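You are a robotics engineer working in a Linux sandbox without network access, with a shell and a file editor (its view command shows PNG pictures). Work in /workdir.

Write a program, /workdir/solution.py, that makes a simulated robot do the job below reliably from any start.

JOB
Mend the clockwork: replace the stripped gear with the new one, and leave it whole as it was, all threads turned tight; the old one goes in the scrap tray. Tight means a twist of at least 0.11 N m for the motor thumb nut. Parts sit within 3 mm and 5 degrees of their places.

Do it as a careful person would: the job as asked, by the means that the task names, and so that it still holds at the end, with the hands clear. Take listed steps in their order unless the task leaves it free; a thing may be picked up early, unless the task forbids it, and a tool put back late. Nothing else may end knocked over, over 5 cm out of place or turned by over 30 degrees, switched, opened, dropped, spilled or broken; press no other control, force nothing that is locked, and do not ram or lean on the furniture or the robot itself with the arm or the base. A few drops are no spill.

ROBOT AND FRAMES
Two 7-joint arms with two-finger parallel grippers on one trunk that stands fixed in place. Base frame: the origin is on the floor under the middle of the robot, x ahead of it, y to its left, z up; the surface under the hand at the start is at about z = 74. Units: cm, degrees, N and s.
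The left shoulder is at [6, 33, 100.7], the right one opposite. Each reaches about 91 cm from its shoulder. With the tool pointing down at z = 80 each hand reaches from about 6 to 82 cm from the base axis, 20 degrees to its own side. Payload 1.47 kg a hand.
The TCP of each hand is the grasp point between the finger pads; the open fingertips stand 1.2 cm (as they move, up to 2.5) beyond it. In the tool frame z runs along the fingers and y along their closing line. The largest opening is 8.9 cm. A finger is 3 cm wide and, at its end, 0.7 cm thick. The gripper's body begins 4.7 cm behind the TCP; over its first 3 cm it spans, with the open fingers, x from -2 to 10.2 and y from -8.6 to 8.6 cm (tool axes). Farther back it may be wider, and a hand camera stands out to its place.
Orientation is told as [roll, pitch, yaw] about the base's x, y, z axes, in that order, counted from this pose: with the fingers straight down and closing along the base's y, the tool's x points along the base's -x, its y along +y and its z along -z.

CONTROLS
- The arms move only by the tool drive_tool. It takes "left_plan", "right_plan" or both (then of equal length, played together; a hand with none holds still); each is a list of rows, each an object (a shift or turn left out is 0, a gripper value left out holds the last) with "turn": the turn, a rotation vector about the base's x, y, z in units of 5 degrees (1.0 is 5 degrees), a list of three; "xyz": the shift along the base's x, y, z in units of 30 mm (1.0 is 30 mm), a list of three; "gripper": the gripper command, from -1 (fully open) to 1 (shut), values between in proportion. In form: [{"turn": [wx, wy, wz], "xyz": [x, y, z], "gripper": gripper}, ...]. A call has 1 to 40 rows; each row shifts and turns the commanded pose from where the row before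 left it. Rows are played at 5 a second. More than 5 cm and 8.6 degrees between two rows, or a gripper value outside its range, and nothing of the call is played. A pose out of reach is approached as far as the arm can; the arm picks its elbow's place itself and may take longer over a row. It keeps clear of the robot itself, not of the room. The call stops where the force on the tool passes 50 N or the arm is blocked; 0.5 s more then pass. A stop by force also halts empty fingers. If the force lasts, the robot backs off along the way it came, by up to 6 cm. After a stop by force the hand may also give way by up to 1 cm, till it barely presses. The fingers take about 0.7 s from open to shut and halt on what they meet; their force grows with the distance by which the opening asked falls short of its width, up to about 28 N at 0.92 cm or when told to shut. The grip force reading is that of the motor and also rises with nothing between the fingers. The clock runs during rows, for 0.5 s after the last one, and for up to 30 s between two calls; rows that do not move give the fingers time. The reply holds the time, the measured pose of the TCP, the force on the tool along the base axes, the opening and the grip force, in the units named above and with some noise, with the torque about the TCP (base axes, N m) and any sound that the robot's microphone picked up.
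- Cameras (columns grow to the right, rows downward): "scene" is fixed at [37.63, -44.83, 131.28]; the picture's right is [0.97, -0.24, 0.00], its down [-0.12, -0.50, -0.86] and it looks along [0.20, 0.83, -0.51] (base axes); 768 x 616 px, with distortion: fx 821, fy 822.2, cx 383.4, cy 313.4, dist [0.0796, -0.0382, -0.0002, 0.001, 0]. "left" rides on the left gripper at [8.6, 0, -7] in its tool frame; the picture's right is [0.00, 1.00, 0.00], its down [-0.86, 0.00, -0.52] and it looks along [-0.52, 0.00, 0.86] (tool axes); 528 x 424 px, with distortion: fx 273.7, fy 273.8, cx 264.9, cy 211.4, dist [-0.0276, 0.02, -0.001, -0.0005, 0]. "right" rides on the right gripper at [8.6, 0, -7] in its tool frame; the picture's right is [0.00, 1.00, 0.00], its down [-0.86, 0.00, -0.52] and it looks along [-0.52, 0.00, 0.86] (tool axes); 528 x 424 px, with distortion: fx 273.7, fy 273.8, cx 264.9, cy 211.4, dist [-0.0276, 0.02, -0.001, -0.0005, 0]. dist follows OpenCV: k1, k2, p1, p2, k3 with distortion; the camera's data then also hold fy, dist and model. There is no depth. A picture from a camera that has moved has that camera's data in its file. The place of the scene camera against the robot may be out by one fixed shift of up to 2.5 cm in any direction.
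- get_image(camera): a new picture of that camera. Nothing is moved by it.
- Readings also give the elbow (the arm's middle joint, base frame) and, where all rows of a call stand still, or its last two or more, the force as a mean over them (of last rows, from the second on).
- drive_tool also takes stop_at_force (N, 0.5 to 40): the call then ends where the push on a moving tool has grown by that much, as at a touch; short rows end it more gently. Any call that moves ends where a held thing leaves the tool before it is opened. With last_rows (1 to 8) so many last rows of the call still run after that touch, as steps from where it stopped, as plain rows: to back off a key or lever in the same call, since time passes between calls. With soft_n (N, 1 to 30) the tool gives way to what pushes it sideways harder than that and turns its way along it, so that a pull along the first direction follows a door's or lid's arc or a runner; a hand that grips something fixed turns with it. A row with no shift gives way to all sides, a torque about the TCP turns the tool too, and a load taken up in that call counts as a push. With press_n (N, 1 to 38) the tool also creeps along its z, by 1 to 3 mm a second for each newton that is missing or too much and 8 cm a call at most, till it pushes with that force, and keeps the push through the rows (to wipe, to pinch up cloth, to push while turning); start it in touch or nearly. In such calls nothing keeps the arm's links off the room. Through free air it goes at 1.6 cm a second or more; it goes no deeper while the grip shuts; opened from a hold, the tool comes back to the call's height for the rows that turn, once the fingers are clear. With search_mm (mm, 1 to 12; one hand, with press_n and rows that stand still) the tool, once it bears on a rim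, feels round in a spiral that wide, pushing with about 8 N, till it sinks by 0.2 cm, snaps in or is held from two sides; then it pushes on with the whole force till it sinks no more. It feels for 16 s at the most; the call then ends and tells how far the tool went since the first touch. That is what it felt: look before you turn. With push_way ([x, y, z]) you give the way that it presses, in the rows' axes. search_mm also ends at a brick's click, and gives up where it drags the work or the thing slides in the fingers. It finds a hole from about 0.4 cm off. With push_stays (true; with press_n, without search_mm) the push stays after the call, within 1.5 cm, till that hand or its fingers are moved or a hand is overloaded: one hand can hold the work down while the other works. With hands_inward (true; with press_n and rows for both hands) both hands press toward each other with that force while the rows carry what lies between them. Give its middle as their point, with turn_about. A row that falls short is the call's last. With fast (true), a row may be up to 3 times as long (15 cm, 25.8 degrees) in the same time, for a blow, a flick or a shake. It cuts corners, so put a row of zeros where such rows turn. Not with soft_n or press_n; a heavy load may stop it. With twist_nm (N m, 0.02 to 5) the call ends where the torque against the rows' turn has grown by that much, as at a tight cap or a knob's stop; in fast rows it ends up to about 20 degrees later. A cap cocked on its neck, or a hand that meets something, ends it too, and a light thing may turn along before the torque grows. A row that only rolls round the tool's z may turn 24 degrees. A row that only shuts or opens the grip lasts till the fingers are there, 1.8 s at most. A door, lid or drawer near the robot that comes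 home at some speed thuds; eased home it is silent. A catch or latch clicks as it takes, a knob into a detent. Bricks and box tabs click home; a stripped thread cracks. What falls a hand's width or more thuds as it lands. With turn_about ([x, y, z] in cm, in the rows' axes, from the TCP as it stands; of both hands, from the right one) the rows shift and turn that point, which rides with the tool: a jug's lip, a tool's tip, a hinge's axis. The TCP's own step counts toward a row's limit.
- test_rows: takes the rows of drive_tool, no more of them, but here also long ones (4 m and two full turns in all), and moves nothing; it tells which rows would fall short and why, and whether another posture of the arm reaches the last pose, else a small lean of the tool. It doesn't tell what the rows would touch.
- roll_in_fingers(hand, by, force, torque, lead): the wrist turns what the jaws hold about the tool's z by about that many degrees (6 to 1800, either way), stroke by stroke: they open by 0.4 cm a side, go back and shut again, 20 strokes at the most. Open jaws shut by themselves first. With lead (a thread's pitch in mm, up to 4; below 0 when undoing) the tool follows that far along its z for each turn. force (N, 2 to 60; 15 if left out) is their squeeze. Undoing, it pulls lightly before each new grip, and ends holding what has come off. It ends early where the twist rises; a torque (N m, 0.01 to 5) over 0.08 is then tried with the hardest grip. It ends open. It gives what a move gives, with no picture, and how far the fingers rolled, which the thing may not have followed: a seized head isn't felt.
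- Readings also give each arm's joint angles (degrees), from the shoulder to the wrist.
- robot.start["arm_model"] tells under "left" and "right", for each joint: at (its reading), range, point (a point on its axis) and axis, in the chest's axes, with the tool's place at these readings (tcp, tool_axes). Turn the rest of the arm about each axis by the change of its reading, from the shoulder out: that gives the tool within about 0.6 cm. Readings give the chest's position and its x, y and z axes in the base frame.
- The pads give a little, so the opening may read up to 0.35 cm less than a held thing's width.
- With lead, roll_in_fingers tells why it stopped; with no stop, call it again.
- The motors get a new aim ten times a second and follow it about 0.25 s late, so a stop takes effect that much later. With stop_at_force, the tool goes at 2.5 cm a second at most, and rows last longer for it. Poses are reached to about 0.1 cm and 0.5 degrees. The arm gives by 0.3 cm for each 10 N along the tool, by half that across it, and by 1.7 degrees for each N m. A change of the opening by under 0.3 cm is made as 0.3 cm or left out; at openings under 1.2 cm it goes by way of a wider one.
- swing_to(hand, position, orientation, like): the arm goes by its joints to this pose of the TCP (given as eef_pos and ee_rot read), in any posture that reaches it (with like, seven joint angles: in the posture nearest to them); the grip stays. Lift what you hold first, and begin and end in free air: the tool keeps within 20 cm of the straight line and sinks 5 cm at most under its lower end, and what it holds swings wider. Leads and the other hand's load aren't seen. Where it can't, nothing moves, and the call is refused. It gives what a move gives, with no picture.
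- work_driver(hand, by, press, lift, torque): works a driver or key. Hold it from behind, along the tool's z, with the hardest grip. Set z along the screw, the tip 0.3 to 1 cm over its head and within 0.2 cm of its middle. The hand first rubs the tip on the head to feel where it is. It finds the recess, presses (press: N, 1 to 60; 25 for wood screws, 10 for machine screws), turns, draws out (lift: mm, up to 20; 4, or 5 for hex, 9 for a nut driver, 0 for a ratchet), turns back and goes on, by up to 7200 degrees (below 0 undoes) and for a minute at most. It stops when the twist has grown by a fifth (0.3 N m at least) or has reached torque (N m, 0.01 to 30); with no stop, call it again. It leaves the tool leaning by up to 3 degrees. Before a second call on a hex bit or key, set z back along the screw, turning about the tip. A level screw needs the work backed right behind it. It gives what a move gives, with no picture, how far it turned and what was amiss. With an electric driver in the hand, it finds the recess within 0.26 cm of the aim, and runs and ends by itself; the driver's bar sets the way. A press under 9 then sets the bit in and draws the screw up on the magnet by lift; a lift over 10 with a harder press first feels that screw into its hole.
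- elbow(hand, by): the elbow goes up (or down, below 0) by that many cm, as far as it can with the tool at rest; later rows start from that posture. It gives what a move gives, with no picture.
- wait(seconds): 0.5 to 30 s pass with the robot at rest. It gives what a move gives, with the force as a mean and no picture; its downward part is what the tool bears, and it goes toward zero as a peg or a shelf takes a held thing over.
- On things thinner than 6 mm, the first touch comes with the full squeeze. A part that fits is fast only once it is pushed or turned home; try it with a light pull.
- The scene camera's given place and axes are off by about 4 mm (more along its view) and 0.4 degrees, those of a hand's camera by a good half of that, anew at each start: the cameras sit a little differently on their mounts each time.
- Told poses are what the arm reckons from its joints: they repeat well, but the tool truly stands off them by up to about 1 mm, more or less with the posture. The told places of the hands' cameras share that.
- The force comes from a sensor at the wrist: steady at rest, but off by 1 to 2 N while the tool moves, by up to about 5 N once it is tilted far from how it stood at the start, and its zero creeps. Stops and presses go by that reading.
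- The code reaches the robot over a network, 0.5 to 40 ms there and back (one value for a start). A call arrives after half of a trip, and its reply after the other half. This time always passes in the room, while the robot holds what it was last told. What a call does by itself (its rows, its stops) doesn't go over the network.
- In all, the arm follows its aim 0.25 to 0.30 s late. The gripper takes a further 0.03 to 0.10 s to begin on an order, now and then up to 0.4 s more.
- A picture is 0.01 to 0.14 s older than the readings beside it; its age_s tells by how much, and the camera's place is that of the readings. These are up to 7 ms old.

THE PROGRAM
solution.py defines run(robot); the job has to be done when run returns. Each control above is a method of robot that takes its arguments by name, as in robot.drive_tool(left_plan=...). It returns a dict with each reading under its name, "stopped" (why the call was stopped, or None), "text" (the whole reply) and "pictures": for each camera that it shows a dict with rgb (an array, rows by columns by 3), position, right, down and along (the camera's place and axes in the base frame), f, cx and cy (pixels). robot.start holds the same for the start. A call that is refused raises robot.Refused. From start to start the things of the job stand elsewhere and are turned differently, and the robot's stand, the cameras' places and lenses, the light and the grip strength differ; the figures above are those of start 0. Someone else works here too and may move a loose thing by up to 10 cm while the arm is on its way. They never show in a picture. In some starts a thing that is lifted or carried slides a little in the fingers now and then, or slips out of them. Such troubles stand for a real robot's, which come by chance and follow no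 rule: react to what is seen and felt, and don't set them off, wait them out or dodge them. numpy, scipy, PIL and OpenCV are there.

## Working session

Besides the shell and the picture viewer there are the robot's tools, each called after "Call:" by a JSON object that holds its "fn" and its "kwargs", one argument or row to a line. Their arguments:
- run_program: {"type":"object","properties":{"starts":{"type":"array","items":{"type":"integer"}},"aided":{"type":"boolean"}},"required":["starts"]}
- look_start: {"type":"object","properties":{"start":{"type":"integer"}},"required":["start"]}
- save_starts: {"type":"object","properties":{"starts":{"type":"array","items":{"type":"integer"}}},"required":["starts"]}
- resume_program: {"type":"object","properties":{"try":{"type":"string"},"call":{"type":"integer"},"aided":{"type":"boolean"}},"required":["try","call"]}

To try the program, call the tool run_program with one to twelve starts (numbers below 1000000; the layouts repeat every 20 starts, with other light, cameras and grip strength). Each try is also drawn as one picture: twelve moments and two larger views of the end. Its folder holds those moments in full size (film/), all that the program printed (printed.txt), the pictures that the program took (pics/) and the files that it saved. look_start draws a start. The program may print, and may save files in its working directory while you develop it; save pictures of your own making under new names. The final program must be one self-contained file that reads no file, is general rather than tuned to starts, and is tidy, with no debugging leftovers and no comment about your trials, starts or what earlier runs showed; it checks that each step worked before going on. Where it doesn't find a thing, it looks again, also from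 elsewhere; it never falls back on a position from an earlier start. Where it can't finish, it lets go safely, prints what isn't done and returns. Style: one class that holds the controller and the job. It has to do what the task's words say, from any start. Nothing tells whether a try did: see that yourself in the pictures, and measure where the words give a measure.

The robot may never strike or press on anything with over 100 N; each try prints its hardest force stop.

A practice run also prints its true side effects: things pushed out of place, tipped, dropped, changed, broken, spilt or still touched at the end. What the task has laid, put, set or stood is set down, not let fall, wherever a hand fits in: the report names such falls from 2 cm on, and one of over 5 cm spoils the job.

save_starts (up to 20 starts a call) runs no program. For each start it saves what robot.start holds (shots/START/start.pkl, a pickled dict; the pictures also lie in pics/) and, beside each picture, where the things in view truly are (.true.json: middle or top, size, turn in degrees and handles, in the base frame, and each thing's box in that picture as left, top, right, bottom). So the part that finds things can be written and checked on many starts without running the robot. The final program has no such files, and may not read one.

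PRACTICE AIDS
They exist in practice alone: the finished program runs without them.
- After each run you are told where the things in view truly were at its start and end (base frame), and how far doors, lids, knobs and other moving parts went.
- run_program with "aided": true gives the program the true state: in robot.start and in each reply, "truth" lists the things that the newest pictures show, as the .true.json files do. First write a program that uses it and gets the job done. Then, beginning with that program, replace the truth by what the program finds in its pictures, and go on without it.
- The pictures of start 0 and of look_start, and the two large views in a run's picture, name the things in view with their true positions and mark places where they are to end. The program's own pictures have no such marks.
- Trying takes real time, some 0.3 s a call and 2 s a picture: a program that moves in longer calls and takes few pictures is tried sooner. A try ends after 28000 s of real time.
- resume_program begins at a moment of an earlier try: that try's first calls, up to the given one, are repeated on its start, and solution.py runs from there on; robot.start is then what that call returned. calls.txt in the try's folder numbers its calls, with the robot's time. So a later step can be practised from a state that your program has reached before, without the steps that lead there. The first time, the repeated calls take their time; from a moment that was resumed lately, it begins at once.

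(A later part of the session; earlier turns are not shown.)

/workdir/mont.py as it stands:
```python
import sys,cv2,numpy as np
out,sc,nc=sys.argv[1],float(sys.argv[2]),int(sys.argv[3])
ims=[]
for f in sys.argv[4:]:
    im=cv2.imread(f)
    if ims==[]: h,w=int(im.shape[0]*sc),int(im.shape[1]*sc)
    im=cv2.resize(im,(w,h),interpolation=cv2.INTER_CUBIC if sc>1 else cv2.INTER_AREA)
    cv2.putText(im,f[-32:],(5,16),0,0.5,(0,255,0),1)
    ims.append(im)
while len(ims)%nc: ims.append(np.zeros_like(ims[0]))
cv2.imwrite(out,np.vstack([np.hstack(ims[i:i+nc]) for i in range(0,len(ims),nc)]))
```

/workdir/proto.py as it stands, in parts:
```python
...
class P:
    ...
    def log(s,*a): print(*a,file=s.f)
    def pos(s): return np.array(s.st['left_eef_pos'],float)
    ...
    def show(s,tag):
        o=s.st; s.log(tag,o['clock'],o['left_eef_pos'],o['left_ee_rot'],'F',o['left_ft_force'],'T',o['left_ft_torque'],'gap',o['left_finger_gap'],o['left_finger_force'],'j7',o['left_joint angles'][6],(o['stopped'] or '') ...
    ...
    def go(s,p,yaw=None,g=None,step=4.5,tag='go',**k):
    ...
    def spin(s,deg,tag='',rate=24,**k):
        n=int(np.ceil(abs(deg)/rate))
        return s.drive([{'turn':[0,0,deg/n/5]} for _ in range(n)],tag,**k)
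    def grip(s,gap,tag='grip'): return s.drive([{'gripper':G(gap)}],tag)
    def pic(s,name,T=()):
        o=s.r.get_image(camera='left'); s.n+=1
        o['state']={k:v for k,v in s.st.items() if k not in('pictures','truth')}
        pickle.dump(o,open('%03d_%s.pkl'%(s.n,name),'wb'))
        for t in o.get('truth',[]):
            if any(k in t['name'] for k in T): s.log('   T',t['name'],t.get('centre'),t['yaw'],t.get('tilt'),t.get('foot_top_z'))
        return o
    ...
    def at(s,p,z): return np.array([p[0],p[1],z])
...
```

```bash
cd /workdir; for s in 0 16 1; do echo "== $s"; grep -n -B4 -A2 -E "blocked|50 N|passed|left the tool" runs/008_start$s/log.txt | cut -c1-260 | head -32; done; for s in 2 4 9; do grep -c -E "blocked|left the tool" runs/008_start$s/log.txt; done; python3 - <<'EOF'
import pickle,glob
for f in sorted(glob.glob('/workdir/runs/008_start1/*.pkl')):
    if 'new gear' in f or 'calib' in f or 'survey' in f or 'nut2' in f:
        o=pickle.load(open(f,'rb'))['state']; print(f[-24:],o['left_eef_pos'],o['left_ee_rot'][2],o['left_joint angles'],o['left_elbow'])
EOF
```

```text
== 0
134-go 272.1 [62.31, 11.58, 86.03] [-0.1, -0.2, -50.1] F [0.4, -0.2, 0.0] T [0.04, 0.06, 0.01] gap 2.6 0.1 j7 170.0  
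135-go 274.2 [60.68, 35.32, 87.95] [0.0, -0.1, -90.1] F [0.4, 0.3, 0.5] T [-0.05, 0.06, -0.01] gap 2.6 0.0 j7 108.9  
136-go 275.6 [60.67, 35.23, 86.0] [0.0, 0.0, -90.1] F [0.3, 0.1, 0.1] T [0.0, 0.06, -0.01] gap 2.88 0.1 j7 109.9  
137-   T new gear [60.7, 35.3, 75.1] -82.0 0 [74.0, 76.2]
138:go 276.6 [60.65, 34.99, 84.74] [0.0, -0.1, -90.3] F [0.4, 0.2, 0.2] T [-0.03, 0.07, 0.0] gap 2.88 0.0 j7 111.0 stopped in row 2 (left hand): the arm was blocked (forearm on something outside); the commanded pose is now th 
139-   T new gear [60.7, 35.3, 75.1] -82.0 0 [74.0, 76.2]
140:go 279.1 [60.76, 34.88, 82.04] [0.5, 0.4, -90.6] F [0.7, -0.1, -0.1] T [0.01, 0.11, 0.0] gap 2.88 0.1 j7 112.4 stopped in row 7 (left hand): the arm was blocked (forearm on something outside); the commanded pose is now th 
141-grip 280.3 [60.78, 34.83, 82.04] [0.6, 0.5, -90.8] F [0.3, 0.3, 0.2] T [-0.05, 0.05, 0.0] gap 0.0 22.3 j7 112.4  
142-   T new gear [60.7, 35.3, 75.1] -82.0 0 [74.0, 76.2]
143:lift 283.8 [61.0, 34.83, 80.56] [0.7, 0.6, -91.4] F [0.7, -0.1, 0.2] T [0.02, 0.13, 0.0] gap 0.0 22.6 j7 110.8 stopped in row 10 (left hand): the arm was blocked (forearm on something outside); the commanded pose is now t 
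144-lift 285.0 [60.66, 35.3, 81.49] [0.1, 0.1, -91.4] F [0.7, 0.0, -0.2] T [0.02, 0.12, -0.02] gap 0.0 22.8 j7 109.2  
145-   T new gear [60.7, 35.3, 75.1] -82.0 0 [74.0, 76.2]
--
193-   T yellow motor cover [60.3, 9.8, 79.6] -102.0 0 [79.1, 80.1]
194-go 331.2 [53.74, 8.66, 79.09] [-0.1, -0.3, -90.2] F [0.3, -0.1, 0.0] T [0.01, 0.06, 0.0] gap 5.01 0.1 j7 141.7  
195-   T yellow motor cover [60.3, 9.8, 79.6] -102.0 0 [79.1, 80.1]
196-go 332.8 [53.99, 8.67, 78.05] [2.5, -0.2, -90.0] F [-11.1, 9.7, 27.7] T [0.25, -1.09, 0.09] gap 4.96 0.0 j7 144.3  
197:grip 333.8 [54.76, 8.49, 78.44] [2.6, -0.1, -89.5] F [-4.2, -0.3, 2.5] T [0.06, 0.1, 0.01] gap 1.01 28.1 j7 144.0 stopped in row 1 (left hand): the force on the tool passed its limit at 50 N (the readings are from after the  
198-   T yellow motor cover [60.4, 9.8, 79.6] -101.0 0 [79.1, 80.1]
199-lift 335.5 [54.82, 8.52, 78.44] [0.7, -0.2, -89.5] F [-0.7, 0.3, 3.3] T [0.03, 0.09, 0.01] gap 1.01 27.7 j7 142.2 stopped in row 5 (left hand): the force on the tool changed by as much as was asked; the commanded pose now li 
== 16
196-   T yellow motor cover [35.4, 2.5, 74.5] -89.0 0 [74.0, 75.1]
197-go 324.0 [33.83, 8.56, 79.18] [-0.1, 0.1, -90.2] F [-0.7, -0.3, -0.8] T [0.03, -0.13, -0.01] gap 4.99 0.2 j7 131.9  
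198-   T yellow motor cover [35.4, 2.5, 74.5] -89.0 0 [74.0, 75.1]
199-go 325.6 [34.16, 8.52, 77.16] [0.8, -0.1, -89.9] F [1.8, 1.8, 8.4] T [0.12, -0.34, 0.05] gap 5.12 2.3 j7 135.6  
200:grip 326.7 [34.15, 8.37, 77.53] [0.6, 0.0, -90.2] F [-0.4, -0.4, -0.7] T [0.05, -0.09, -0.01] gap 0.0 20.0 j7 135.0 stopped in row 1 (left hand): the force on the tool passed its limit at 83 N (the readings are from after the  
201-   T yellow motor cover [35.3, 2.2, 74.5] -91.0 0 [74.0, 75.1]
202-lift 327.7 [33.79, 8.56, 77.69] [0.2, -0.2, -90.2] F [-0.1, -0.3, -0.7] T [0.04, -0.03, 0.0] gap 0.0 20.5 j7 133.6  
== 1
142-   T new gear [61.5, 32.0, 75.1] -127.0 0 [74.0, 76.2]
143-go 279.1 [61.53, 32.02, 80.21] [0.1, -0.1, -90.0] F [0.1, 0.5, -0.4] T [-0.07, 0.01, 0.01] gap 2.91 0.0 j7 107.8  
144-   T new gear [61.5, 32.0, 75.1] -127.0 0 [74.0, 76.2]
145-go 280.7 [61.76, 32.09, 78.57] [1.0, 0.4, -89.9] F [-0.3, 0.0, -0.4] T [0.0, -0.06, 0.0] gap 2.91 0.0 j7 109.0  
146:grip 281.5 [61.85, 31.85, 78.66] [1.0, 0.6, -90.2] F [0.9, 2.7, 9.3] T [0.0, 0.03, 0.02] gap 0.0 22.0 j7 109.0 stopped in row 1 (left hand): the arm was blocked (forearm on something outside); the commanded pose is now th 
147-   T new gear [62.0, 31.7, 75.1] -111.0 0 [74.0, 76.3]
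148:lift 282.7 [61.46, 31.49, 78.72] [0.0, -0.2, -90.7] F [-0.1, 0.0, -0.5] T [-0.01, -0.02, 0.0] gap 0.0 21.8 j7 108.0 stopped in row 2 (left hand): the held thing left the tool; the commanded pose is now the measured one 
149-lift 284.4 [61.55, 32.09, 81.47] [0.1, -0.2, -90.7] F [-0.1, 0.0, -0.8] T [0.01, -0.01, 0.01] gap 0.0 21.6 j7 105.8  
150-   T new gear [61.9, 31.7, 75.1] -111.0 0 [74.0, 76.2]
0
0
7
08_start1/001_survey.pkl [47.3, 23.64, 102.02] -60.1 [-25.9, -13.1, 35.3, 119.3, 7.7, 71.5, 126.1] [5.11, 29.22, 130.2]
08_start1/002_survey.pkl [45.24, -0.42, 102.05] -90.2 [-6.8, 11.6, 52.1, 98.9, -9.5, 74.5, 137.2] [15.51, 30.01, 128.8]
08_start1/003_survey.pkl [55.32, 23.58, 99.99] -90.2 [-24.5, 6.5, 37.1, 105.2, -4.1, 69.9, 103.7] [14.1, 33.2, 129.3]
008_start1/004_calib.pkl [55.34, 7.62, 89.01] -90.0 [-8.6, 26.0, 41.4, 103.0, -20.0, 58.5, 130.7] [22.7, 32.0, 125.31]
008_start1/005_calib.pkl [53.25, 9.57, 88.98] -150.0 [-22.8, 25.2, 55.3, 109.7, -24.6, 57.7, 73.4] [21.7, 34.91, 125.9]
008_start1/006_calib.pkl [53.3, 13.59, 89.04] 150.0 [-38.5, 29.9, 68.9, 112.6, -32.6, 60.3, 15.2] [21.8, 39.29, 125.22]
008_start1/007_calib.pkl [55.32, 15.63, 88.99] 89.7 [-43.7, 41.2, 76.2, 108.7, -43.8, 67.0, -41.5] [24.2, 43.29, 121.9]
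008_start1/008_calib.pkl [58.27, 13.59, 88.97] 30.1 [-37.2, 52.5, 78.5, 98.8, -53.0, 75.6, -97.1] [28.1, 43.31, 117.7]
008_start1/009_calib.pkl [55.31, 10.64, 86.04] -90.0 [-11.6, 25.9, 40.5, 108.1, -20.9, 53.6, 128.7] [22.7, 33.0, 125.3]
_start1/011_overnut2.pkl [55.28, 5.37, 85.97] 70.0 [-25.4, 51.8, 72.4, 99.2, -52.5, 70.4, -48.9] [29.79, 38.81, 117.59]
_start1/017_overnut2.pkl [55.36, 17.78, 86.04] 70.4 [-45.7, 42.8, 74.1, 111.9, -46.9, 63.6, -61.1] [24.2, 44.5, 121.17]
t1/051_high_new gear.pkl [61.54, 31.96, 86.07] -89.9 [-31.8, 27.7, 37.6, 104.7, -20.3, 54.3, 104.6] [22.4, 39.41, 124.7]
t1/052_over_new gear.pkl [61.53, 32.02, 80.21] -90.0 [-30.3, 33.7, 35.1, 106.6, -25.4, 47.7, 107.8] [24.61, 40.37, 122.7]
1/053_round_new gear.pkl [61.76, 32.09, 78.57] -89.9 [-28.9, 35.4, 33.1, 106.8, -27.1, 44.8, 109.0] [25.4, 40.41, 121.99]
t1/054_grip_new gear.pkl [61.85, 31.85, 78.66] -90.2 [-28.5, 35.3, 33.2, 106.7, -27.3, 45.1, 109.0] [25.39, 40.3, 122.1]
t1/055_held_new gear.pkl [61.55, 32.09, 81.47] -90.7 [-30.3, 32.0, 35.0, 106.5, -23.6, 48.8, 105.8] [24.11, 40.12, 123.29]
rt1/056_aim_new gear.pkl [55.26, 11.2, 84.51] -90.7 [-13.8, 27.4, 41.8, 109.7, -22.9, 51.4, 128.7] [23.32, 33.6, 124.91]
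rt1/057_fit_new gear.pkl [55.32, 11.25, 82.88] -90.7 [-12.7, 29.0, 40.3, 110.2, -24.2, 49.4, 129.5] [24.02, 33.6, 124.39]
```

View /workdir/runs/008_start0/film.png

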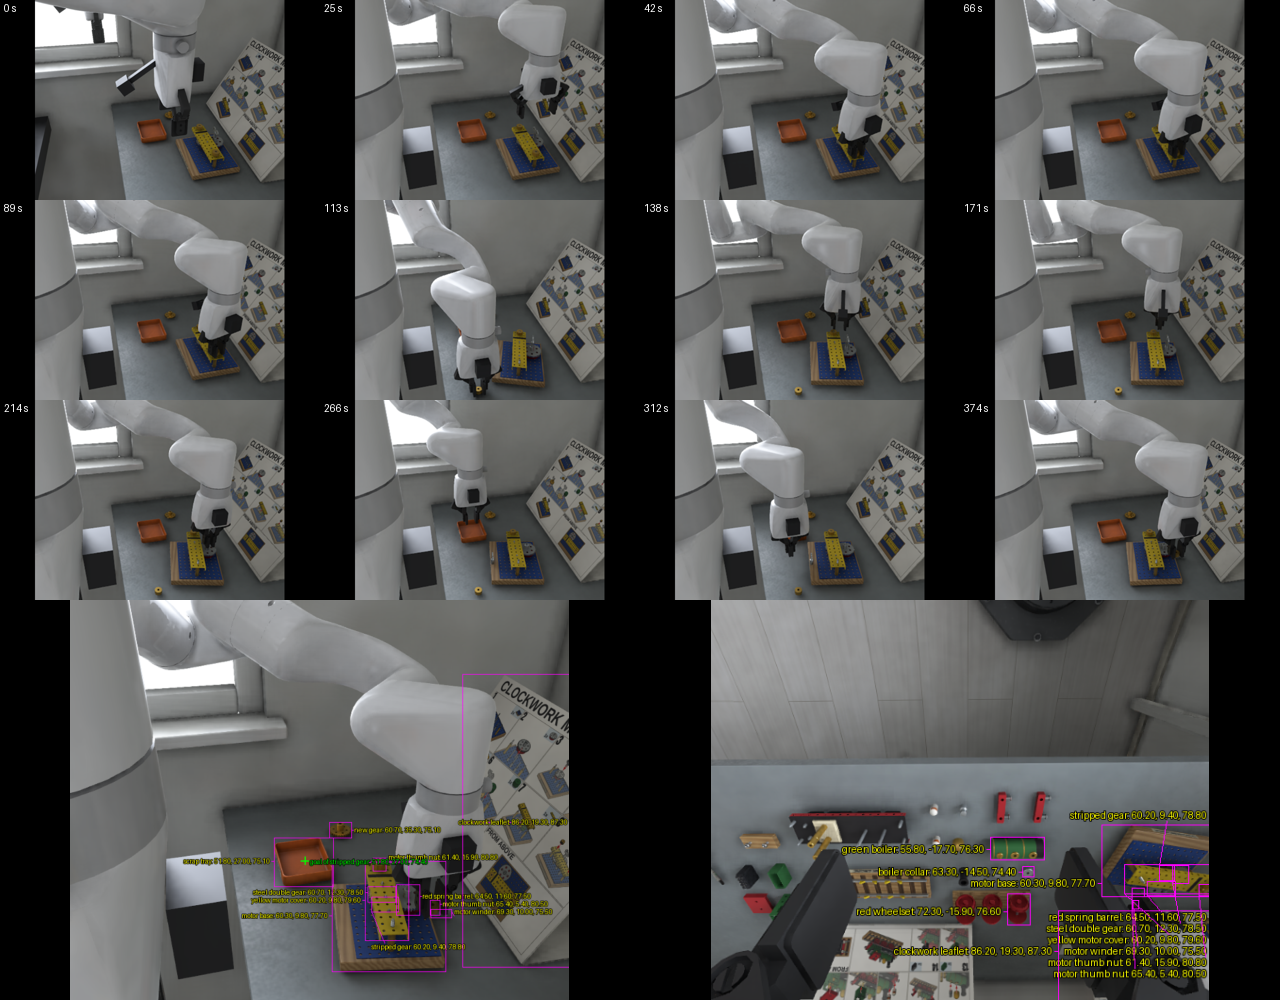

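```bash
cd /workdir; echo "== 0"; sed -n '62,92p' runs/008_start0/log.txt | cut -c1-170 | grep -v undo; grep -n "motor base" runs/008_start0/log.txt | head -3; echo "== 9"; grep -n -B1 -E "blocked|left the tool" runs/008_start9/log.txt | cut -c1-230 | head -16; echo == 16; grep -n "T yellow" runs/008_start16/log.txt | cut -c1-80 | sed -n '5,12p'; python3 - <<'EOF'
import pickle,glob
for f in sorted(glob.glob('/workdir/runs/008_start0/*.pkl'))[10:30]:
    o=pickle.load(open(f,'rb')); print(f[-22:],o['state']['clock'],[(t['centre'],t['yaw']) for t in o['truth'] if t['name']=='motor base'])
EOF
```

```text
== 0
   T motor thumb nut [62.5, 15.5, 80.8] -104.0 0 [80.1, 81.4]
   T motor thumb nut [48.3, 1.5, 74.6] -106.0 0 [74.0, 75.3]
go 208.0 [48.21, 6.67, 79.82] [-0.1, 0.1, -89.9] F [0.3, 0.3, 0.0] T [-0.03, 0.04, 0.01] gap 3.0 0.0 j7 149.6  
   T motor thumb nut [62.5, 15.5, 80.8] -104.0 0 [80.1, 81.4]
   T motor thumb nut [48.3, 1.5, 74.6] -106.0 0 [74.0, 75.3]
go 209.0 [48.31, 6.61, 86.09] [0.0, 0.0, -89.9] F [0.5, 0.1, 0.3] T [-0.03, 0.07, -0.01] gap 3.0 0.0 j7 145.2  
go 210.4 [65.35, 10.35, 85.97] [-0.3, 0.0, -90.0] F [0.3, -0.3, 0.6] T [0.04, 0.03, -0.01] gap 5.01 0.1 j7 131.7  
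   T yellow motor cover [61.0, 9.5, 79.6] -104.0 0 [79.1, 80.1]
go 211.2 [65.3, 10.37, 84.31] [-0.1, 0.0, -90.0] F [0.1, 0.2, 0.3] T [-0.03, 0.02, 0.0] gap 5.01 0.0 j7 132.2  
   T yellow motor cover [61.0, 9.5, 79.6] -104.0 0 [79.1, 80.1]
go 212.8 [65.32, 10.38, 82.34] [-0.3, 0.0, -90.0] F [-2.1, 2.4, 9.6] T [0.01, 0.38, -0.05] gap 5.07 2.7 j7 132.4  
grip 214.1 [65.29, 10.17, 82.4] [0.2, 0.2, -90.4] F [-2.4, 0.1, 9.9] T [-0.02, 0.08, -0.1] gap 0.95 27.8 j7 132.5  
   T yellow motor cover [61.0, 9.5, 79.6] -104.0 0 [79.1, 80.1]
lift 215.7 [65.2, 10.39, 82.4] [-0.1, 0.3, -90.2] F [-0.3, -0.8, -5.6] T [-0.18, -0.09, 0.0] gap 0.95 28.2 j7 132.5  
lift 217.5 [65.26, 10.39, 85.54] [-0.1, 0.3, -90.1] F [0.3, -0.1, -0.2] T [0.02, 0.06, 0.0] gap 0.95 27.6 j7 132.0  {'heard': 'pop'}
   T yellow motor cover [61.0, 9.7, 79.6] -103.0 0 [79.1, 80.1]
   T motor base [61.0, 9.7, 77.7] -103.0 0 [74.0, 81.4]
go 218.3 [65.28, 10.43, 86.07] [0.0, 0.3, -90.1] F [0.4, -0.1, -0.1] T [0.01, 0.07, -0.01] gap 0.95 27.6 j7 131.8  
go 220.3 [53.88, 8.56, 86.05] [0.0, 0.3, -90.1] F [0.2, 0.1, -0.2] T [-0.01, 0.03, -0.01] gap 0.95 28.2 j7 140.9  
go 221.3 [54.18, 8.52, 79.18] [0.6, 0.8, -90.0] F [-6.8, 8.3, 33.1] T [0.42, 0.22, 0.03] gap 0.95 27.9 j7 145.5  
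   T yellow motor cover [61.0, 9.7, 79.6] -103.0 0 [79.1, 80.1]
setdown 222.5 [54.28, 8.47, 79.16] [0.5, 0.9, -90.1] F [0.3, -0.2, 0.4] T [0.07, 0.06, 0.0] gap 0.95 27.5 j7 145.3 stopped in row 3 (left hand): the force on the tool cha
grip 223.7 [54.2, 8.48, 79.11] [0.6, 0.9, -90.0] F [0.4, 0.1, 0.1] T [-0.02, 0.07, 0.0] gap 4.96 0.1 j7 145.4  
   T yellow motor cover [61.0, 9.7, 79.6] -103.0 0 [79.1, 80.1]
go 224.5 [53.78, 8.58, 79.61] [0.3, -0.1, -90.0] F [0.5, 0.0, -0.3] T [0.0, 0.07, 0.0] gap 4.96 0.0 j7 144.6  
   T yellow motor cover [61.0, 9.7, 79.6] -103.0 0 [79.1, 80.1]
go 225.7 [53.75, 8.62, 86.01] [0.1, -0.1, -90.0] F [0.2, -0.1, -0.4] T [0.01, 0.04, 0.0] gap 4.96 0.1 j7 140.9  
go 227.7 [65.24, 7.65, 89.1] [0.1, -0.1, -90.0] F [0.4, 0.0, 0.1] T [0.01, 0.06, 0.0] gap 4.96 0.1 j7 132.3  
go 230.2 [62.23, 11.61, 85.94] [0.3, 0.0, -50.0] F [0.2, -0.1, 0.0] T [0.02, 0.03, 0.0] gap 4.96 0.0 j7 170.3  
go 231.8 [65.22, 8.3, 85.93] [0.0, 0.1, -90.2] F [0.4, -0.1, 0.1] T [0.01, 0.06, -0.01] gap 3.75 0.2 j7 132.7  
   T green governor [60.3, 6.4, 79.0] -103.0 0 [78.2, 79.9]
78:   T motor base [61.0, 9.7, 77.7] -103.0 0 [74.0, 81.4]
101:   T motor base [61.0, 9.7, 77.7] -103.0 0 [74.0, 81.4]
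122:   T motor base [61.0, 9.7, 77.7] -103.0 0 [74.0, 81.4]
== 9
1:go 4.4 [35.94, 28.15, 107.07] [0.1, 0.3, -16.5] F [0.0, -0.2, 0.1] T [0.03, 0.01, 0.0] gap 8.88 0.0 j7 -170.0 stopped in row 4 (left hand): the arm was blocked (forearm on something outside); the commanded pose is now th 
2:go 5.5 [35.93, 25.75, 106.64] [0.1, 0.4, -22.6] F [0.1, 0.0, -0.1] T [0.0, 0.01, 0.0] gap 8.88 0.0 j7 -170.6 stopped in row 3 (left hand): the arm was blocked; the commanded pose is now the measured one 
3:go 7.2 [36.18, 25.88, 106.54] [0.2, 0.5, -23.5] F [0.0, -0.1, 0.0] T [0.03, 0.0, 0.0] gap 8.88 0.0 j7 -173.4 stopped in row 2 (left hand): the arm was blocked; the commanded pose is now the measured one 
4:go 8.3 [37.35, 23.9, 104.3] [0.4, 0.8, -31.2] F [0.0, 0.0, 0.0] T [0.01, 0.0, 0.0] gap 8.88 0.0 j7 -175.6 stopped in row 3 (left hand): the arm was blocked; the commanded pose is now the measured one 
5:go 11.6 [37.64, 21.56, 103.96] [0.8, 1.2, -33.3] F [0.1, 0.1, -0.1] T [-0.01, 0.01, 0.0] gap 8.88 0.0 j7 -174.1 stopped in row 2 (left hand): the arm was blocked; the commanded pose is now the measured one 
6:go 14.2 [37.92, 20.49, 103.68] [1.2, 1.8, -39.0] F [-0.2, -0.1, 0.0] T [0.01, -0.03, 0.0] gap 8.88 0.3 j7 -175.1 stopped in row 2 (left hand): the arm was blocked (forearm on something outside); the commanded pose is now th 
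--
39-go 116.1 [45.38, 17.86, 86.06] [-0.1, -0.1, -90.0] F [0.0, 0.0, 0.1] T [0.0, 0.0, 0.0] gap 2.97 0.0 j7 118.2  
40:go 121.0 [45.09, 17.79, 86.06] [-1.5, 0.4, 161.4] F [-0.1, 0.0, 0.2] T [-0.01, -0.01, 0.01] gap 2.97 0.1 j7 30.1 stopped in row 5 (left hand): the arm was blocked (forearm on something outside); the commanded pose is now th 
== 16
84:   T yellow motor cover [33.7, 9.7, 75.3] -90.0 0 [74.7, 75.8]
87:   T yellow motor cover [33.8, 9.7, 74.5] -90.0 0 [74.0, 75.1]
89:   T yellow motor cover [33.8, 9.7, 74.5] -90.0 0 [74.0, 75.1]
196:   T yellow motor cover [35.4, 2.5, 74.5] -89.0 0 [74.0, 75.1]
198:   T yellow motor cover [35.4, 2.5, 74.5] -89.0 0 [74.0, 75.1]
201:   T yellow motor cover [35.3, 2.2, 74.5] -91.0 0 [74.0, 75.1]
204:   T yellow motor cover [35.3, 2.2, 74.5] -91.0 0 [74.0, 75.1]
209:   T yellow motor cover [35.3, 2.2, 74.5] -91.0 0 [74.0, 75.1]
tart0/011_overnut2.pkl 30.3 [([65.3, 11.6, 77.7], -90.0)]
tart0/012_held_nut.pkl 107.4 [([65.3, 11.3, 78.7], -90.0)]
start0/013_low_nut.pkl 110.0 [([62.1, 9.3, 77.7], -111.0)]
start0/014_set_nut.pkl 113.8 [([62.1, 9.3, 77.7], -111.0)]
art0/015_above_nut.pkl 114.8 [([62.1, 9.3, 77.7], -111.0)]
start0/016_overnut.pkl 118.5 [([62.1, 9.3, 77.7], -111.0)]
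tart0/017_overnut2.pkl 122.5 [([62.1, 9.3, 77.7], -111.0)]
tart0/018_held_nut.pkl 199.9 [([61.0, 9.5, 77.7], -104.0)]
start0/019_low_nut.pkl 202.7 [([61.0, 9.5, 77.7], -104.0)]
start0/020_set_nut.pkl 207.1 [([61.0, 9.5, 77.7], -104.0)]
art0/021_above_nut.pkl 208.0 [([61.0, 9.5, 77.7], -104.0)]
rt0/022_high_cover.pkl 210.4 [([61.0, 9.5, 77.7], -104.0)]
rt0/023_over_cover.pkl 211.2 [([61.0, 9.5, 77.7], -104.0)]
t0/024_round_cover.pkl 212.8 [([61.0, 9.5, 77.7], -104.0)]
rt0/025_grip_cover.pkl 214.1 [([61.0, 9.5, 77.7], -104.0)]
rt0/026_held_cover.pkl 217.5 [([61.0, 9.7, 77.7], -103.0)]
art0/027_low_cover.pkl 221.3 [([61.0, 9.7, 77.7], -103.0)]
art0/028_set_cover.pkl 223.7 [([61.0, 9.7, 77.7], -103.0)]
t0/029_above_cover.pkl 224.5 [([61.0, 9.7, 77.7], -103.0)]
08_start0/030_open.pkl 227.7 [([61.0, 9.7, 77.7], -103.0)]
```

```bash
cd /workdir; python3 mont.py v/m1.png 0.8 3 shots/0/pics/000_scene.png shots/4/pics/000_scene.png shots/9/pics/000_scene.png shots/13/pics/000_scene.png runs/008_start1/film/09*.png runs/008_start9/film/09*.png; ls runs/008_start9/film
```

```text
00_0s.png
01_26s.png
02_43s.png
03_67s.png
04_89s.png
05_112s.png
06_134s.png
07_169s.png
08_212s.png
09_264s.png
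10_310s.png
11_380s.png
```

View /workdir/v/m1.png

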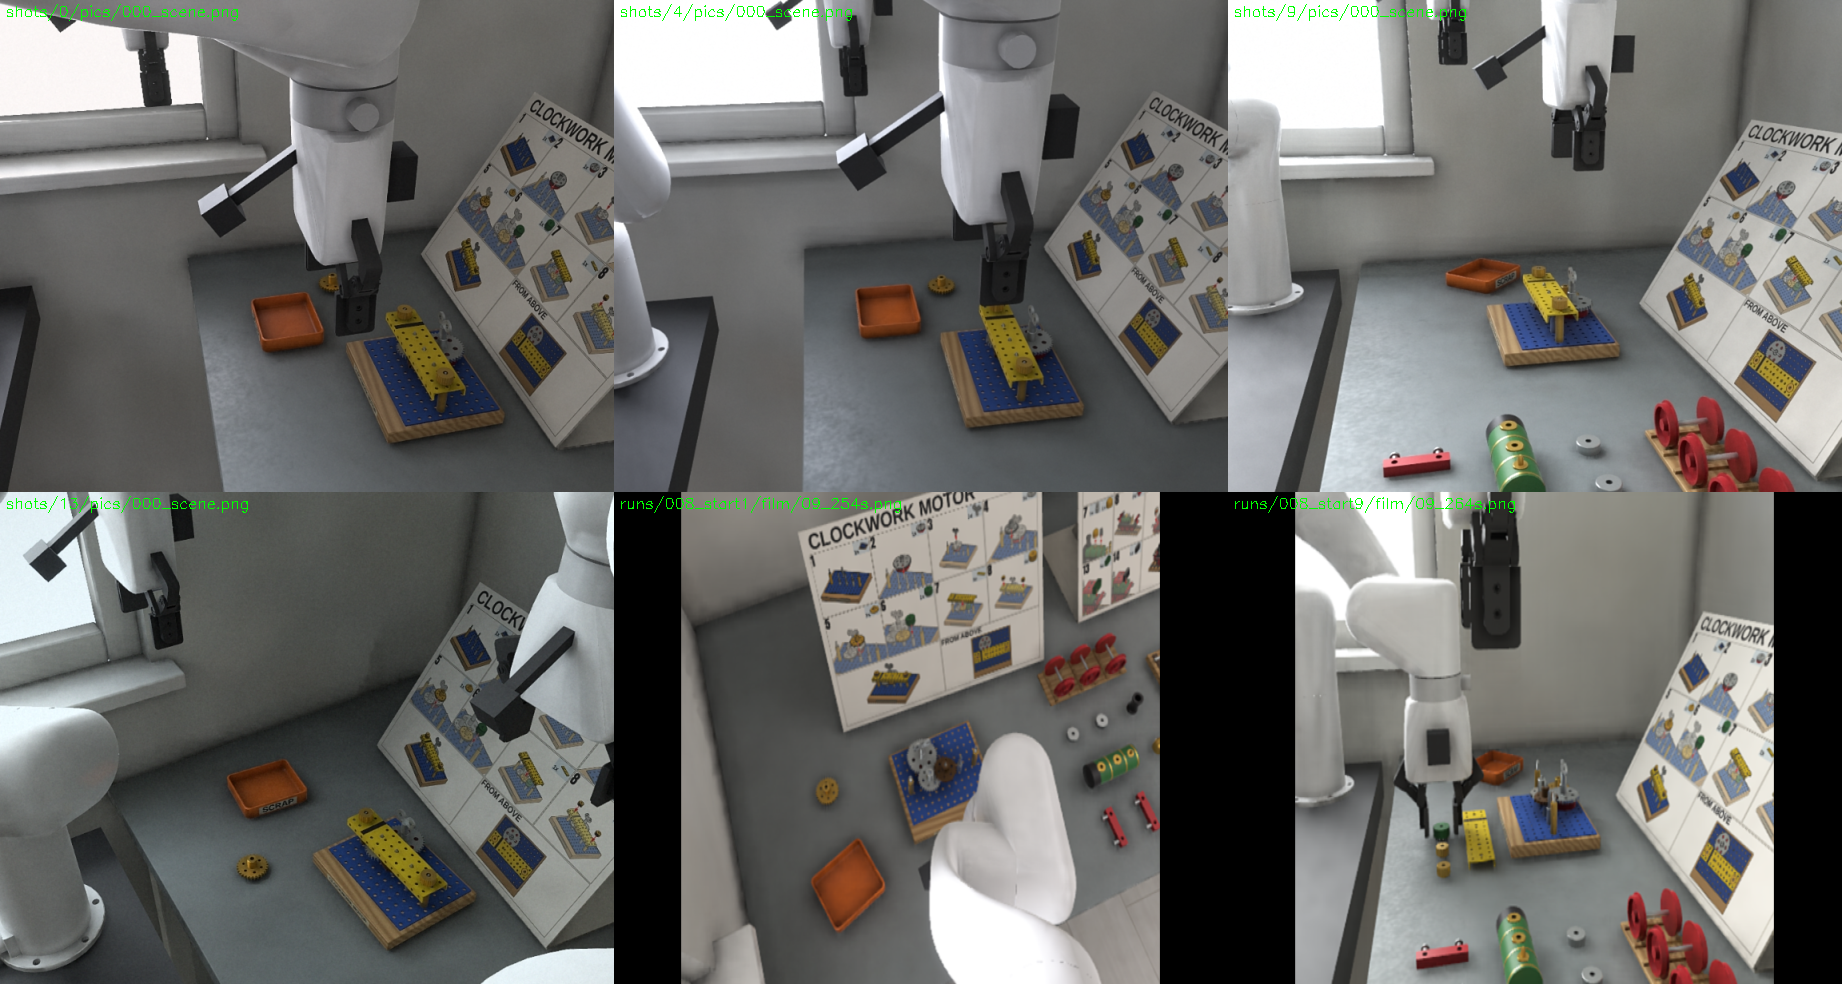

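```bash
cd /workdir; grep -E "undo|pull" runs/008_start0/log.txt | sed -n '8,16p' | cut -c1-150; cat > kin.py <<'EOF'
import numpy as np
from scipy.spatial.transform import Rotation as Rot
class Kin:
    def __init__(s,start,h):
        m=start['arm_model'][h]; c=np.array(start['chest position'])
        s.q0=np.array(m['at']); s.P=np.array(m['point'])+c; s.A=np.array(m['axis']); s.tcp=np.array(m['tcp'])+c; s.R=np.array(m['tool_axes']).T; s.rng=np.array(m['range'])
    def fk(s,q):
        R=np.eye(3); t=np.zeros(3); P=[];A=[]
        for i in range(7):
            p=R@s.P[i]+t; a=R@s.A[i]; P.append(p); A.append(a)
            Q=Rot.from_rotvec(a/np.linalg.norm(a)*np.radians(q[i]-s.q0[i])).as_matrix()
            R=Q@R; t=Q@(t-p)+p
        return R@s.tcp+t,R@s.R,np.array(P),np.array(A)
EOF
python3 - <<'EOF'
import pickle,glob,numpy as np
from kin import *
np.set_printoptions(precision=1,suppress=True,linewidth=200)
for i in range(20):
    s=pickle.load(open(f'shots/{i}/start.pkl','rb')); print(i,np.round(s['left_joint angles']),s['left_elbow'],np.round(s['right_joint angles']))
for st,ids in ((1,(7,17,52,53)),(0,(7,17,51,52,53)),(9,(1,2,16,17)),(16,(1,4,7,16,17,49,53)),(2,(17,47,53))):
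    k=Kin(pickle.load(open(f'shots/{st}/start.pkl','rb')),'left')
    for n in ids:
        f=glob.glob(f'runs/008_start{st}/{n:03d}_*.pkl')[0]; o=pickle.load(open(f,'rb'))['state']
        p,R,P,A=k.fk(o['left_joint angles'])
        print(st,f[-18:-4].ljust(15),np.round(p-o['left_eef_pos'],2),'tcp',p,'q',np.round(o['left_joint angles']),'el',P[3],'a4',np.round(A[3],1),'wr',P[4],'a6',np.round(A[5],1),'B' if o['stopped'] else '')
EOF
```

```text
undo7 89.0 [65.29, 5.35, 83.29] [0.1, -0.3, -74.0] F [-1.2, -2.2, 2.2] T [0.02, 0.0, -0.02] gap 1.88 27.6 j7 149.1  
undo8 96.7 [65.28, 5.29, 83.3] [0.1, 0.0, -73.7] F [0.2, -2.6, 0.0] T [-0.13, 0.02, -0.01] gap 1.88 28.1 j7 149.6  
undo9 104.3 [65.3, 5.28, 83.41] [0.1, -0.2, -74.0] F [-0.4, -2.5, 2.1] T [-0.06, 0.02, 0.0] gap 1.85 27.7 j7 149.2  
pull 105.0 [65.3, 5.28, 83.41] [0.0, -0.2, -74.1] F [0.9, -3.5, -0.7] T [-0.09, -0.03, 0.01] gap 1.85 28.2 j7 149.1  
pull2 106.4 [65.16, 5.37, 83.44] [-0.2, -0.1, -74.1] F [0.1, -2.8, -3.9] T [-0.15, -0.02, -0.02] gap 1.85 27.9 j7 149.0  
undo0 126.9 [65.3, 17.77, 82.85] [-0.3, 0.1, -73.8] F [0.1, 0.1, -0.2] T [-0.01, 0.01, 0.0] gap 0.0 22.3 j7 141.3  
undo1 134.7 [65.34, 17.85, 82.95] [-0.2, 0.0, -73.7] F [0.1, 0.1, -0.2] T [0.0, 0.02, 0.0] gap 0.0 22.5 j7 141.3  
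undo2 142.4 [65.26, 17.8, 82.99] [-0.3, 0.0, -73.9] F [0.0, -0.1, -0.1] T [0.03, 0.02, 0.0] gap 0.0 22.7 j7 141.4  
undo3 150.2 [65.31, 17.82, 83.06] [-0.3, 0.0, -73.8] F [0.2, -0.1, -0.1] T [0.02, 0.03, 0.0] gap 0.0 22.4 j7 141.6  
0 [-44. -36.  27. 128.  16.  84. 157.] [-2.02, 22.09, 127.2] [  14.   15.   24.   95.   -6.   72. -140.]
1 [-42. -12.  31. 118.   6.  72. 167.] [6.49, 29.91, 130.31] [  29.    9.   12.   97.   -2.   74. -139.]
2 [-59. -52.  32. 137.  24.  90. 142.] [-2.2, 14.19, 122.3] [  29.   11.   13.   95.   -2.   75. -138.]
3 [-50. -24.  34. 121.  13.  79. 159.] [3.09, 25.1, 129.19] [  41.  -13.   -2.  115.   -0.   78. -141.]
4 [-62. -23.  28. 122.  11.  78. 142.] [4.79, 25.5, 129.5] [  30.   10.   12.   93.   -2.   77. -138.]
5 [-54. -28.  33. 118.  15.  86. 155.] [2.69, 23.51, 128.7] [  29.   -0.    4.  114.    0.   66. -147.]
6 [-58. -38.  36. 122.  21.  90. 152.] [1.02, 19.11, 126.5] [  29.    5.    9.   96.   -1.   79. -142.]
7 [-47. -54.  29. 142.  23.  89. 151.] [-6.61, 15.89, 121.6] [  25.    8.   15.   88.   -2.   84. -140.]
8 [-61. -25.  46. 117.  18.  81. 160.] [4.9, 23.42, 128.79] [  47.  -14.   -8.  111.   -2.   83. -141.]
9 [  41.  -39.  -23.  127.  -14.   90. -157.] [-3.93, 44.29, 126.42] [  35.   12.    8.   98.   -2.   70. -137.]
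10 [  49.  -29.  -26.  121.  -12.   86. -153.] [1.1, 42.2, 128.6] [  37.   -8.    4.  105.    0.   82. -139.]
11 [-42. -29.  22. 122.  11.  85. 157.] [-0.01, 25.0, 128.72] [  17.   26.   23.   80.  -10.   76. -140.]
12 [-58. -36.  34. 126.  20.  85. 150.] [1.08, 19.69, 126.91] [  25.    9.   15.  104.   -2.   68. -139.]
13 [-56. -60.  20. 138.  17. 100. 137.] [-5.16, 12.89, 119.5] [  26.    8.   14.   92.   -2.   81. -140.]
14 [  48.  -24.  -40.  128.  -16.   71. -164.] [3.11, 41.3, 129.09] [  29.    6.   10.   95.   -1.   79. -141.]
15 [-50. -47.  26. 133.  18.  91. 148.] [-3.92, 17.69, 124.19] [  33.   12.    9.   94.   -2.   74. -137.]
16 [-40. -32.  20. 124.  11.  87. 157.] [-1.51, 24.4, 128.19] [  29.   10.   12.  101.   -2.   69. -138.]
17 [-42. -26.  20. 125.   9.  80. 154.] [1.01, 25.99, 129.18] [  31.    9.    9.   92.   -2.   79. -139.]
18 [-61. -48.  35. 126.  25.  96. 147.] [-0.58, 15.1, 123.59] [  30.    9.   11.   90.   -2.   81. -139.]
19 [-60. -16.  48. 116.  12.  76. 164.] [7.0, 27.0, 129.78] [  29.    6.   10.   96.   -1.   78. -141.]
1 art1/007_calib  [0. 0. 0.] tcp [55.4 15.7 89. ] q [-44.  41.  76. 109. -44.  67. -42.] el [ 24.2  43.3 121.9] a4 [ 0.4  0.7 -0.6] wr [ 50.4  21.4 113.7] a6 [ 0.8  0.7 -0. ] 
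1 1/017_overnut2  [-0.   0.  -0.1] tcp [55.3 17.8 86. ] q [-46.  43.  74. 112. -47.  64. -61.] el [ 24.3  44.5 121.2] a4 [ 0.3  0.7 -0.7] wr [ 50.4  23.4 110.7] a6 [ 0.7  0.7 -0. ] 
1 _over_new gear  [-0.  -0.  -0.1] tcp [61.5 32.  80.1] q [-30.  34.  35. 107. -25.  48. 108.] el [ 24.7  40.4 122.7] a4 [ 0.   0.9 -0.3] wr [ 54.3  34.4 104.8] a6 [ 0.3  1.  -0. ] 
1 round_new gear  [ 0.1  0.1 -0.1] tcp [61.9 32.2 78.4] q [-29.  35.  33. 107. -27.  45. 109.] el [ 25.4  40.4 122. ] a4 [-0.   0.9 -0.3] wr [ 54.3  34.5 103. ] a6 [0.3 0.9 0. ] 
0 art0/007_calib  [ 0.   0.  -0.1] tcp [65.3 15.6 89. ] q [-28.  57.  72.  81. -54.  80. -46.] el [ 30.9  40.7 115.1] a4 [ 0.3  0.5 -0.8] wr [ 59.9  21.  113.7] a6 [ 0.7  0.7 -0. ] 
0 0/017_overnut2  [ 0.   0.  -0.1] tcp [65.4 17.9 85.9] q [-33.  63.  76.  85. -61.  80. -64.] el [ 31.1  43.2 113. ] a4 [ 0.2  0.5 -0.9] wr [ 60.   23.5 110.6] a6 [ 0.7  0.7 -0. ] 
0 _high_new gear  [ 0. -0.  0.] tcp [60.7 35.2 86. ] q [-50.  35.  56. 106. -34.  58. 110.] el [ 21.5  44.9 123.1] a4 [ 0.   0.9 -0.5] wr [ 53.5  37.8 110.7] a6 [0.3 0.9 0. ] 
0 _over_new gear  [ 0.  0. -0.] tcp [60.7 35.  84.7] q [-50.  36.  56. 106. -36.  57. 111.] el [ 21.9  45.4 122.6] a4 [ 0.   0.9 -0.5] wr [ 53.6  37.8 109.4] a6 [ 0.4  0.9 -0. ] B
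0 round_new gear  [ 0.1  0.1 -0.1] tcp [60.8 35.  81.9] q [-48.  38.  53. 107. -38.  54. 112.] el [ 22.9  45.5 121.7] a4 [-0.   0.9 -0.5] wr [ 53.6  37.8 106.5] a6 [0.4 0.9 0. ] B
9 rt9/001_survey  [ 0.  0. -0.] tcp [ 35.9  28.2 107. ] q [  46.  -39.  -25.  130.  -16.   87. -170.] el [ -2.7  45.1 126.5] a4 [ 0.4  0.9 -0.3] wr [ 29.3  31.5 131.8] a6 [0.4 0.9 0. ] B
9 rt9/002_survey  [ 0.   0.  -0.1] tcp [ 35.9  25.8 106.6] q [  53.  -39.  -27.  130.  -17.   86. -171.] el [ -1.   46.1 126.5] a4 [ 0.5  0.8 -0.3] wr [ 29.6  29.6 131.3] a6 [0.5 0.8 0. ] B
9 t9/016_overnut  [0. 0. 0.] tcp [45.4 17.9 86.1] q [111.  -7. -90. 136. -10.  44. 118.] el [ 12.2  34.4 129.8] a4 [ 0.4  0.9 -0.1] wr [ 38.7  21.5 110.7] a6 [ 0.5  0.9 -0. ] 
9 9/017_overnut2  [-0.  -0.1  0. ] tcp [45.1 17.7 86.1] q [113. -26. -88. 135. -36.  52.  30.] el [ 15.7  42.7 127.1] a4 [ 0.4  0.8 -0.4] wr [ 39.7  22.9 110.8] a6 [0.8 0.7 0. ] B
16 t16/001_survey  [-0.  0.  0.] tcp [ 37.3  23.5 102. ] q [-17. -34.  27. 135.  15.  76. 122.] el [ -5.3  27.  127.6] a4 [0.1 1.  0.3] wr [ 29.7  23.8 126.7] a6 [ 0.  1. -0.] 
16 rt16/004_calib  [-0.1  0.1 -0. ] tcp [45.3  7.8 89. ] q [ -9.   7.  43. 124.  -6.  51. 127.] el [ 13.7  30.6 129.3] a4 [ 0.5  0.8 -0.1] wr [ 39.2  12.4 113.7] a6 [ 0.6  0.8 -0. ] 
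16 rt16/007_calib  [-0.   0.  -0.1] tcp [45.3 15.6 88.9] q [-10.  -2.  33. 132.   1.  49. -67.] el [  9.8  30.7 130.1] a4 [0.4 0.9 0. ] wr [ 38.3  18.6 113.6] a6 [ 0.4  0.9 -0. ] 
16 16/016_overnut  [-0.  -0.  -0.1] tcp [45.3 17.8 86. ] q [ 13.   0.   8. 136.   0.  44. 111.] el [ 11.   31.1 130. ] a4 [ 0.4  0.9 -0. ] wr [ 38.3  20.5 110.7] a6 [ 0.4  0.9 -0. ] 
16 6/017_overnut2  [-0.1 -0.1 -0. ] tcp [45.3 17.7 86. ] q [ 13.   0.   9. 136.  -0.  44. -88.] el [ 10.9  31.1 130. ] a4 [ 0.4  0.9 -0. ] wr [ 38.2  20.4 110.7] a6 [0.4 0.9 0. ] 
16 art16/049_bare  [-0. -0. -0.] tcp [42.3 11.6 86. ] q [ 15.  -0.  16. 136.   0.  44. 160.] el [ 10.4  30.3 130. ] a4 [0.5 0.9 0. ] wr [ 35.7  15.5 110.6] a6 [0.5 0.9 0. ] 
16 round_new gear  [0. 0. 0.] tcp [49.3 24.7 77.7] q [  6.  14.   5. 135.  -2.  31. 103.] el [ 18.2  31.3 127.8] a4 [ 0.2  1.  -0. ] wr [ 41.9  26.4 102.3] a6 [ 0.2  1.  -0. ] 
2 2/017_overnut2  [-0. -0. -0.] tcp [45.3 22.8 86. ] q [  8.  -3.   6. 139.   1.  44. -96.] el [  9.7  31.9 130.2] a4 [0.3 1.  0. ] wr [ 38.   24.7 110.7] a6 [ 0.2  1.  -0. ] 
2 above_stripped  [-0.1 -0.  -0. ] tcp [31.7 32.1 81.1] q [ -1. -26.   4. 170.   3.  35.  90.] el [ -1.9  32.4 129.4] a4 [0. 1. 0.] wr [ 24.1  32.1 105.8] a6 [-0.  1. -0.] 
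2 round_new gear  [ 0. -0.  0.] tcp [40.4 39.2 77.7] q [ -6.   1.  -4. 154.   0.  25.  79.] el [ 11.5  34.  129.9] a4 [-0.2  1.   0. ] wr [ 32.9  37.8 102.4] a6 [-0.2  1.  -0. ] 
```

```bash
cd /workdir; tail -1 runs/008_start2/calls.txt; python3 - <<'EOF'
src=open('proto.py').read().split("def run(robot):")[0]
src+='''
def run(robot):
    s=P(robot); s.yaw=-90; T=['nut','base']
    p=s.pos()
    s.show('begin')
    z=p[2]-0.05
    s.go(s.at(p,z),tag='press')
    for i in range(14):
        s.spin(-216,'in%d'%i,twist_nm=0.06)
        stop=s.st['stopped']; s.pic('in',T)
        if stop: s.log(s.st['text']); break
        z-=0.048
        s.grip(2.6,''); s.go(s.at(p,z),-75,tag=''); s.grip(0,'')
    s.grip(2.6,''); s.go(s.at(p,z),-75,tag=''); s.grip(0,'regrip')
    for i in range(45):
        s.spin(-3,'t%d'%i); 
        if i%5==4: s.pic('t',T)
        if 'heard' in s.st or s.st['stopped']: s.log(s.st['text'])
'''
open('solution.py','w').write(src)
EOF
python3 - <<'EOF'
import pickle,glob,numpy as np
for st in (1,2,4,9,16):
    out=[]
    for f in sorted(glob.glob(f'/workdir/runs/008_start{st}/*.pkl')):
        n=f.split('/')[-1][4:-4]
        if n.split('_')[0] in('held','low','aim'):
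            o=pickle.load(open(f,'rb')); p=np.array(o['state']['left_eef_pos'])
            c=[t for t in o['truth'] if n.split('_')[1] in t['name']]
            if c:
                t=min(c,key=lambda t:np.linalg.norm(p-t['centre'])); out.append('%s %s t%d'%(n[:9],np.round(t['centre']-p,1).tolist(),t['tilt']))
    print(st,'; '.join(out).replace(', ',','))
EOF
```

```text
338 379.5 s get_image
1 held_nut [-0.1,0.0,-2.1] t0; low_nut [0.0,0.1,-2.2] t0; held_nut [-0.0,-0.1,-2.1] t0; low_nut [-0.0,-0.1,-2.1] t0; held_cove [-0.1,1.2,-2.1] t0; low_cover [0.0,1.2,-2.2] t0; held_gove [0.0,0.0,-2.4] t0; low_gover [-0.0,0.1,-2.5] t0; held_stri [0.0,0.0,-2.7] t0; low_strip [-0.0,0.0,-2.7] t0; held_new  [0.4,-0.4,-6.4] t0; aim_new g [6.6,20.5,-9.4] t0; held_gove [0.0,0.1,-2.5] t0; aim_gover [-0.0,0.1,-2.5] t0; held_cove [-0.0,1.2,-2.1] t0; aim_cover [0.0,1.1,-2.1] t0; held_nut [0.0,0.1,-2.2] t0; aim_nut [-0.0,0.0,-2.2] t0
2 held_nut [-0.1,0.1,-2.1] t0; low_nut [0.0,0.0,-2.2] t0; held_nut [0.0,-0.0,-2.2] t0; low_nut [-0.1,0.0,-2.2] t0; held_cove [0.0,1.2,-2.1] t0; low_cover [-0.0,1.2,-2.2] t0; held_gove [0.0,0.1,-2.5] t0; low_gover [0.0,0.1,-2.5] t0; held_stri [-0.1,0.1,-2.6] t0; low_strip [-0.0,0.1,-2.7] t0; held_new  [0.0,0.0,-2.6] t0; aim_new g [-0.0,0.1,-2.6] t0; held_gove [-0.0,-0.1,-2.4] t0; aim_gover [-0.0,-0.1,-2.4] t0; held_cove [0.0,1.2,-2.2] t0; aim_cover [-0.0,1.2,-2.1] t0; held_nut [-0.1,0.1,-2.1] t0; aim_nut [0.0,0.0,-2.2] t0
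4 held_nut [-0.0,0.1,-2.2] t0; low_nut [0.0,0.1,-2.2] t0; held_nut [-0.1,0.1,-2.1] t0; low_nut [0.0,0.1,-2.1] t0; held_cove [0.0,1.2,-2.2] t0; low_cover [-0.0,1.2,-2.2] t0; held_gove [-0.0,0.0,-2.5] t0; low_gover [-0.1,0.0,-2.5] t0; held_stri [-0.0,0.0,-2.6] t0; low_strip [-0.0,0.0,-2.6] t0; held_new  [-0.0,-0.0,-2.5] t0; aim_new g [-0.1,0.0,-2.6] t0; held_gove [-0.0,0.0,-2.4] t0; aim_gover [-0.0,-0.0,-2.4] t0; held_cove [0.0,1.2,-2.1] t0; aim_cover [0.0,1.2,-2.1] t0; held_nut [0.0,-0.0,-2.2] t0; aim_nut [0.0,-0.0,-2.2] t0
9 held_nut [-0.0,-0.0,-2.1] t0; low_nut [0.0,-0.0,-2.2] t0; held_nut [0.1,0.1,-2.2] t0; low_nut [0.0,0.1,-2.2] t0; held_cove [0.0,1.2,-2.2] t0; low_cover [0.1,1.2,-2.2] t0; held_gove [0.1,-0.1,-2.5] t0; low_gover [0.0,-0.0,-2.5] t0; held_stri [0.1,0.0,-2.6] t0; low_strip [-0.0,0.0,-2.6] t0; held_new  [0.0,0.1,-2.5] t0; aim_new g [0.0,0.0,-2.5] t0; held_gove [0.1,0.1,-2.5] t0; aim_gover [-0.0,0.0,-2.5] t0; held_cove [0.0,1.2,-2.1] t0; aim_cover [0.0,1.2,-2.1] t0; held_nut [0.0,0.0,-2.1] t0; aim_nut [0.0,-0.0,-2.1] t0
16 held_nut [0.0,0.1,-2.1] t0; low_nut [0.1,0.0,-2.2] t0; held_nut [-0.0,0.1,-2.2] t0; low_nut [-0.0,0.1,-2.1] t0; held_cove [-0.0,1.1,-2.1] t0; low_cover [-0.0,1.1,-2.2] t0; held_gove [0.0,-0.0,-2.5] t0; low_gover [0.0,-0.0,-2.5] t0; held_stri [0.0,-0.1,-2.6] t0; low_strip [0.0,-0.0,-2.6] t0; held_new  [-0.0,0.1,-2.5] t0; aim_new g [0.0,0.2,-2.5] t0; held_gove [0.0,-0.2,-2.5] t0; aim_gover [0.0,-0.1,-2.5] t0; held_cove [1.5,-6.4,-5.9] t0; aim_cover [-10.0,-8.2,-10.0] t0; held_nut [0.0,0.1,-2.1] t1; aim_nut [0.0,0.1,-2.1] t1
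```

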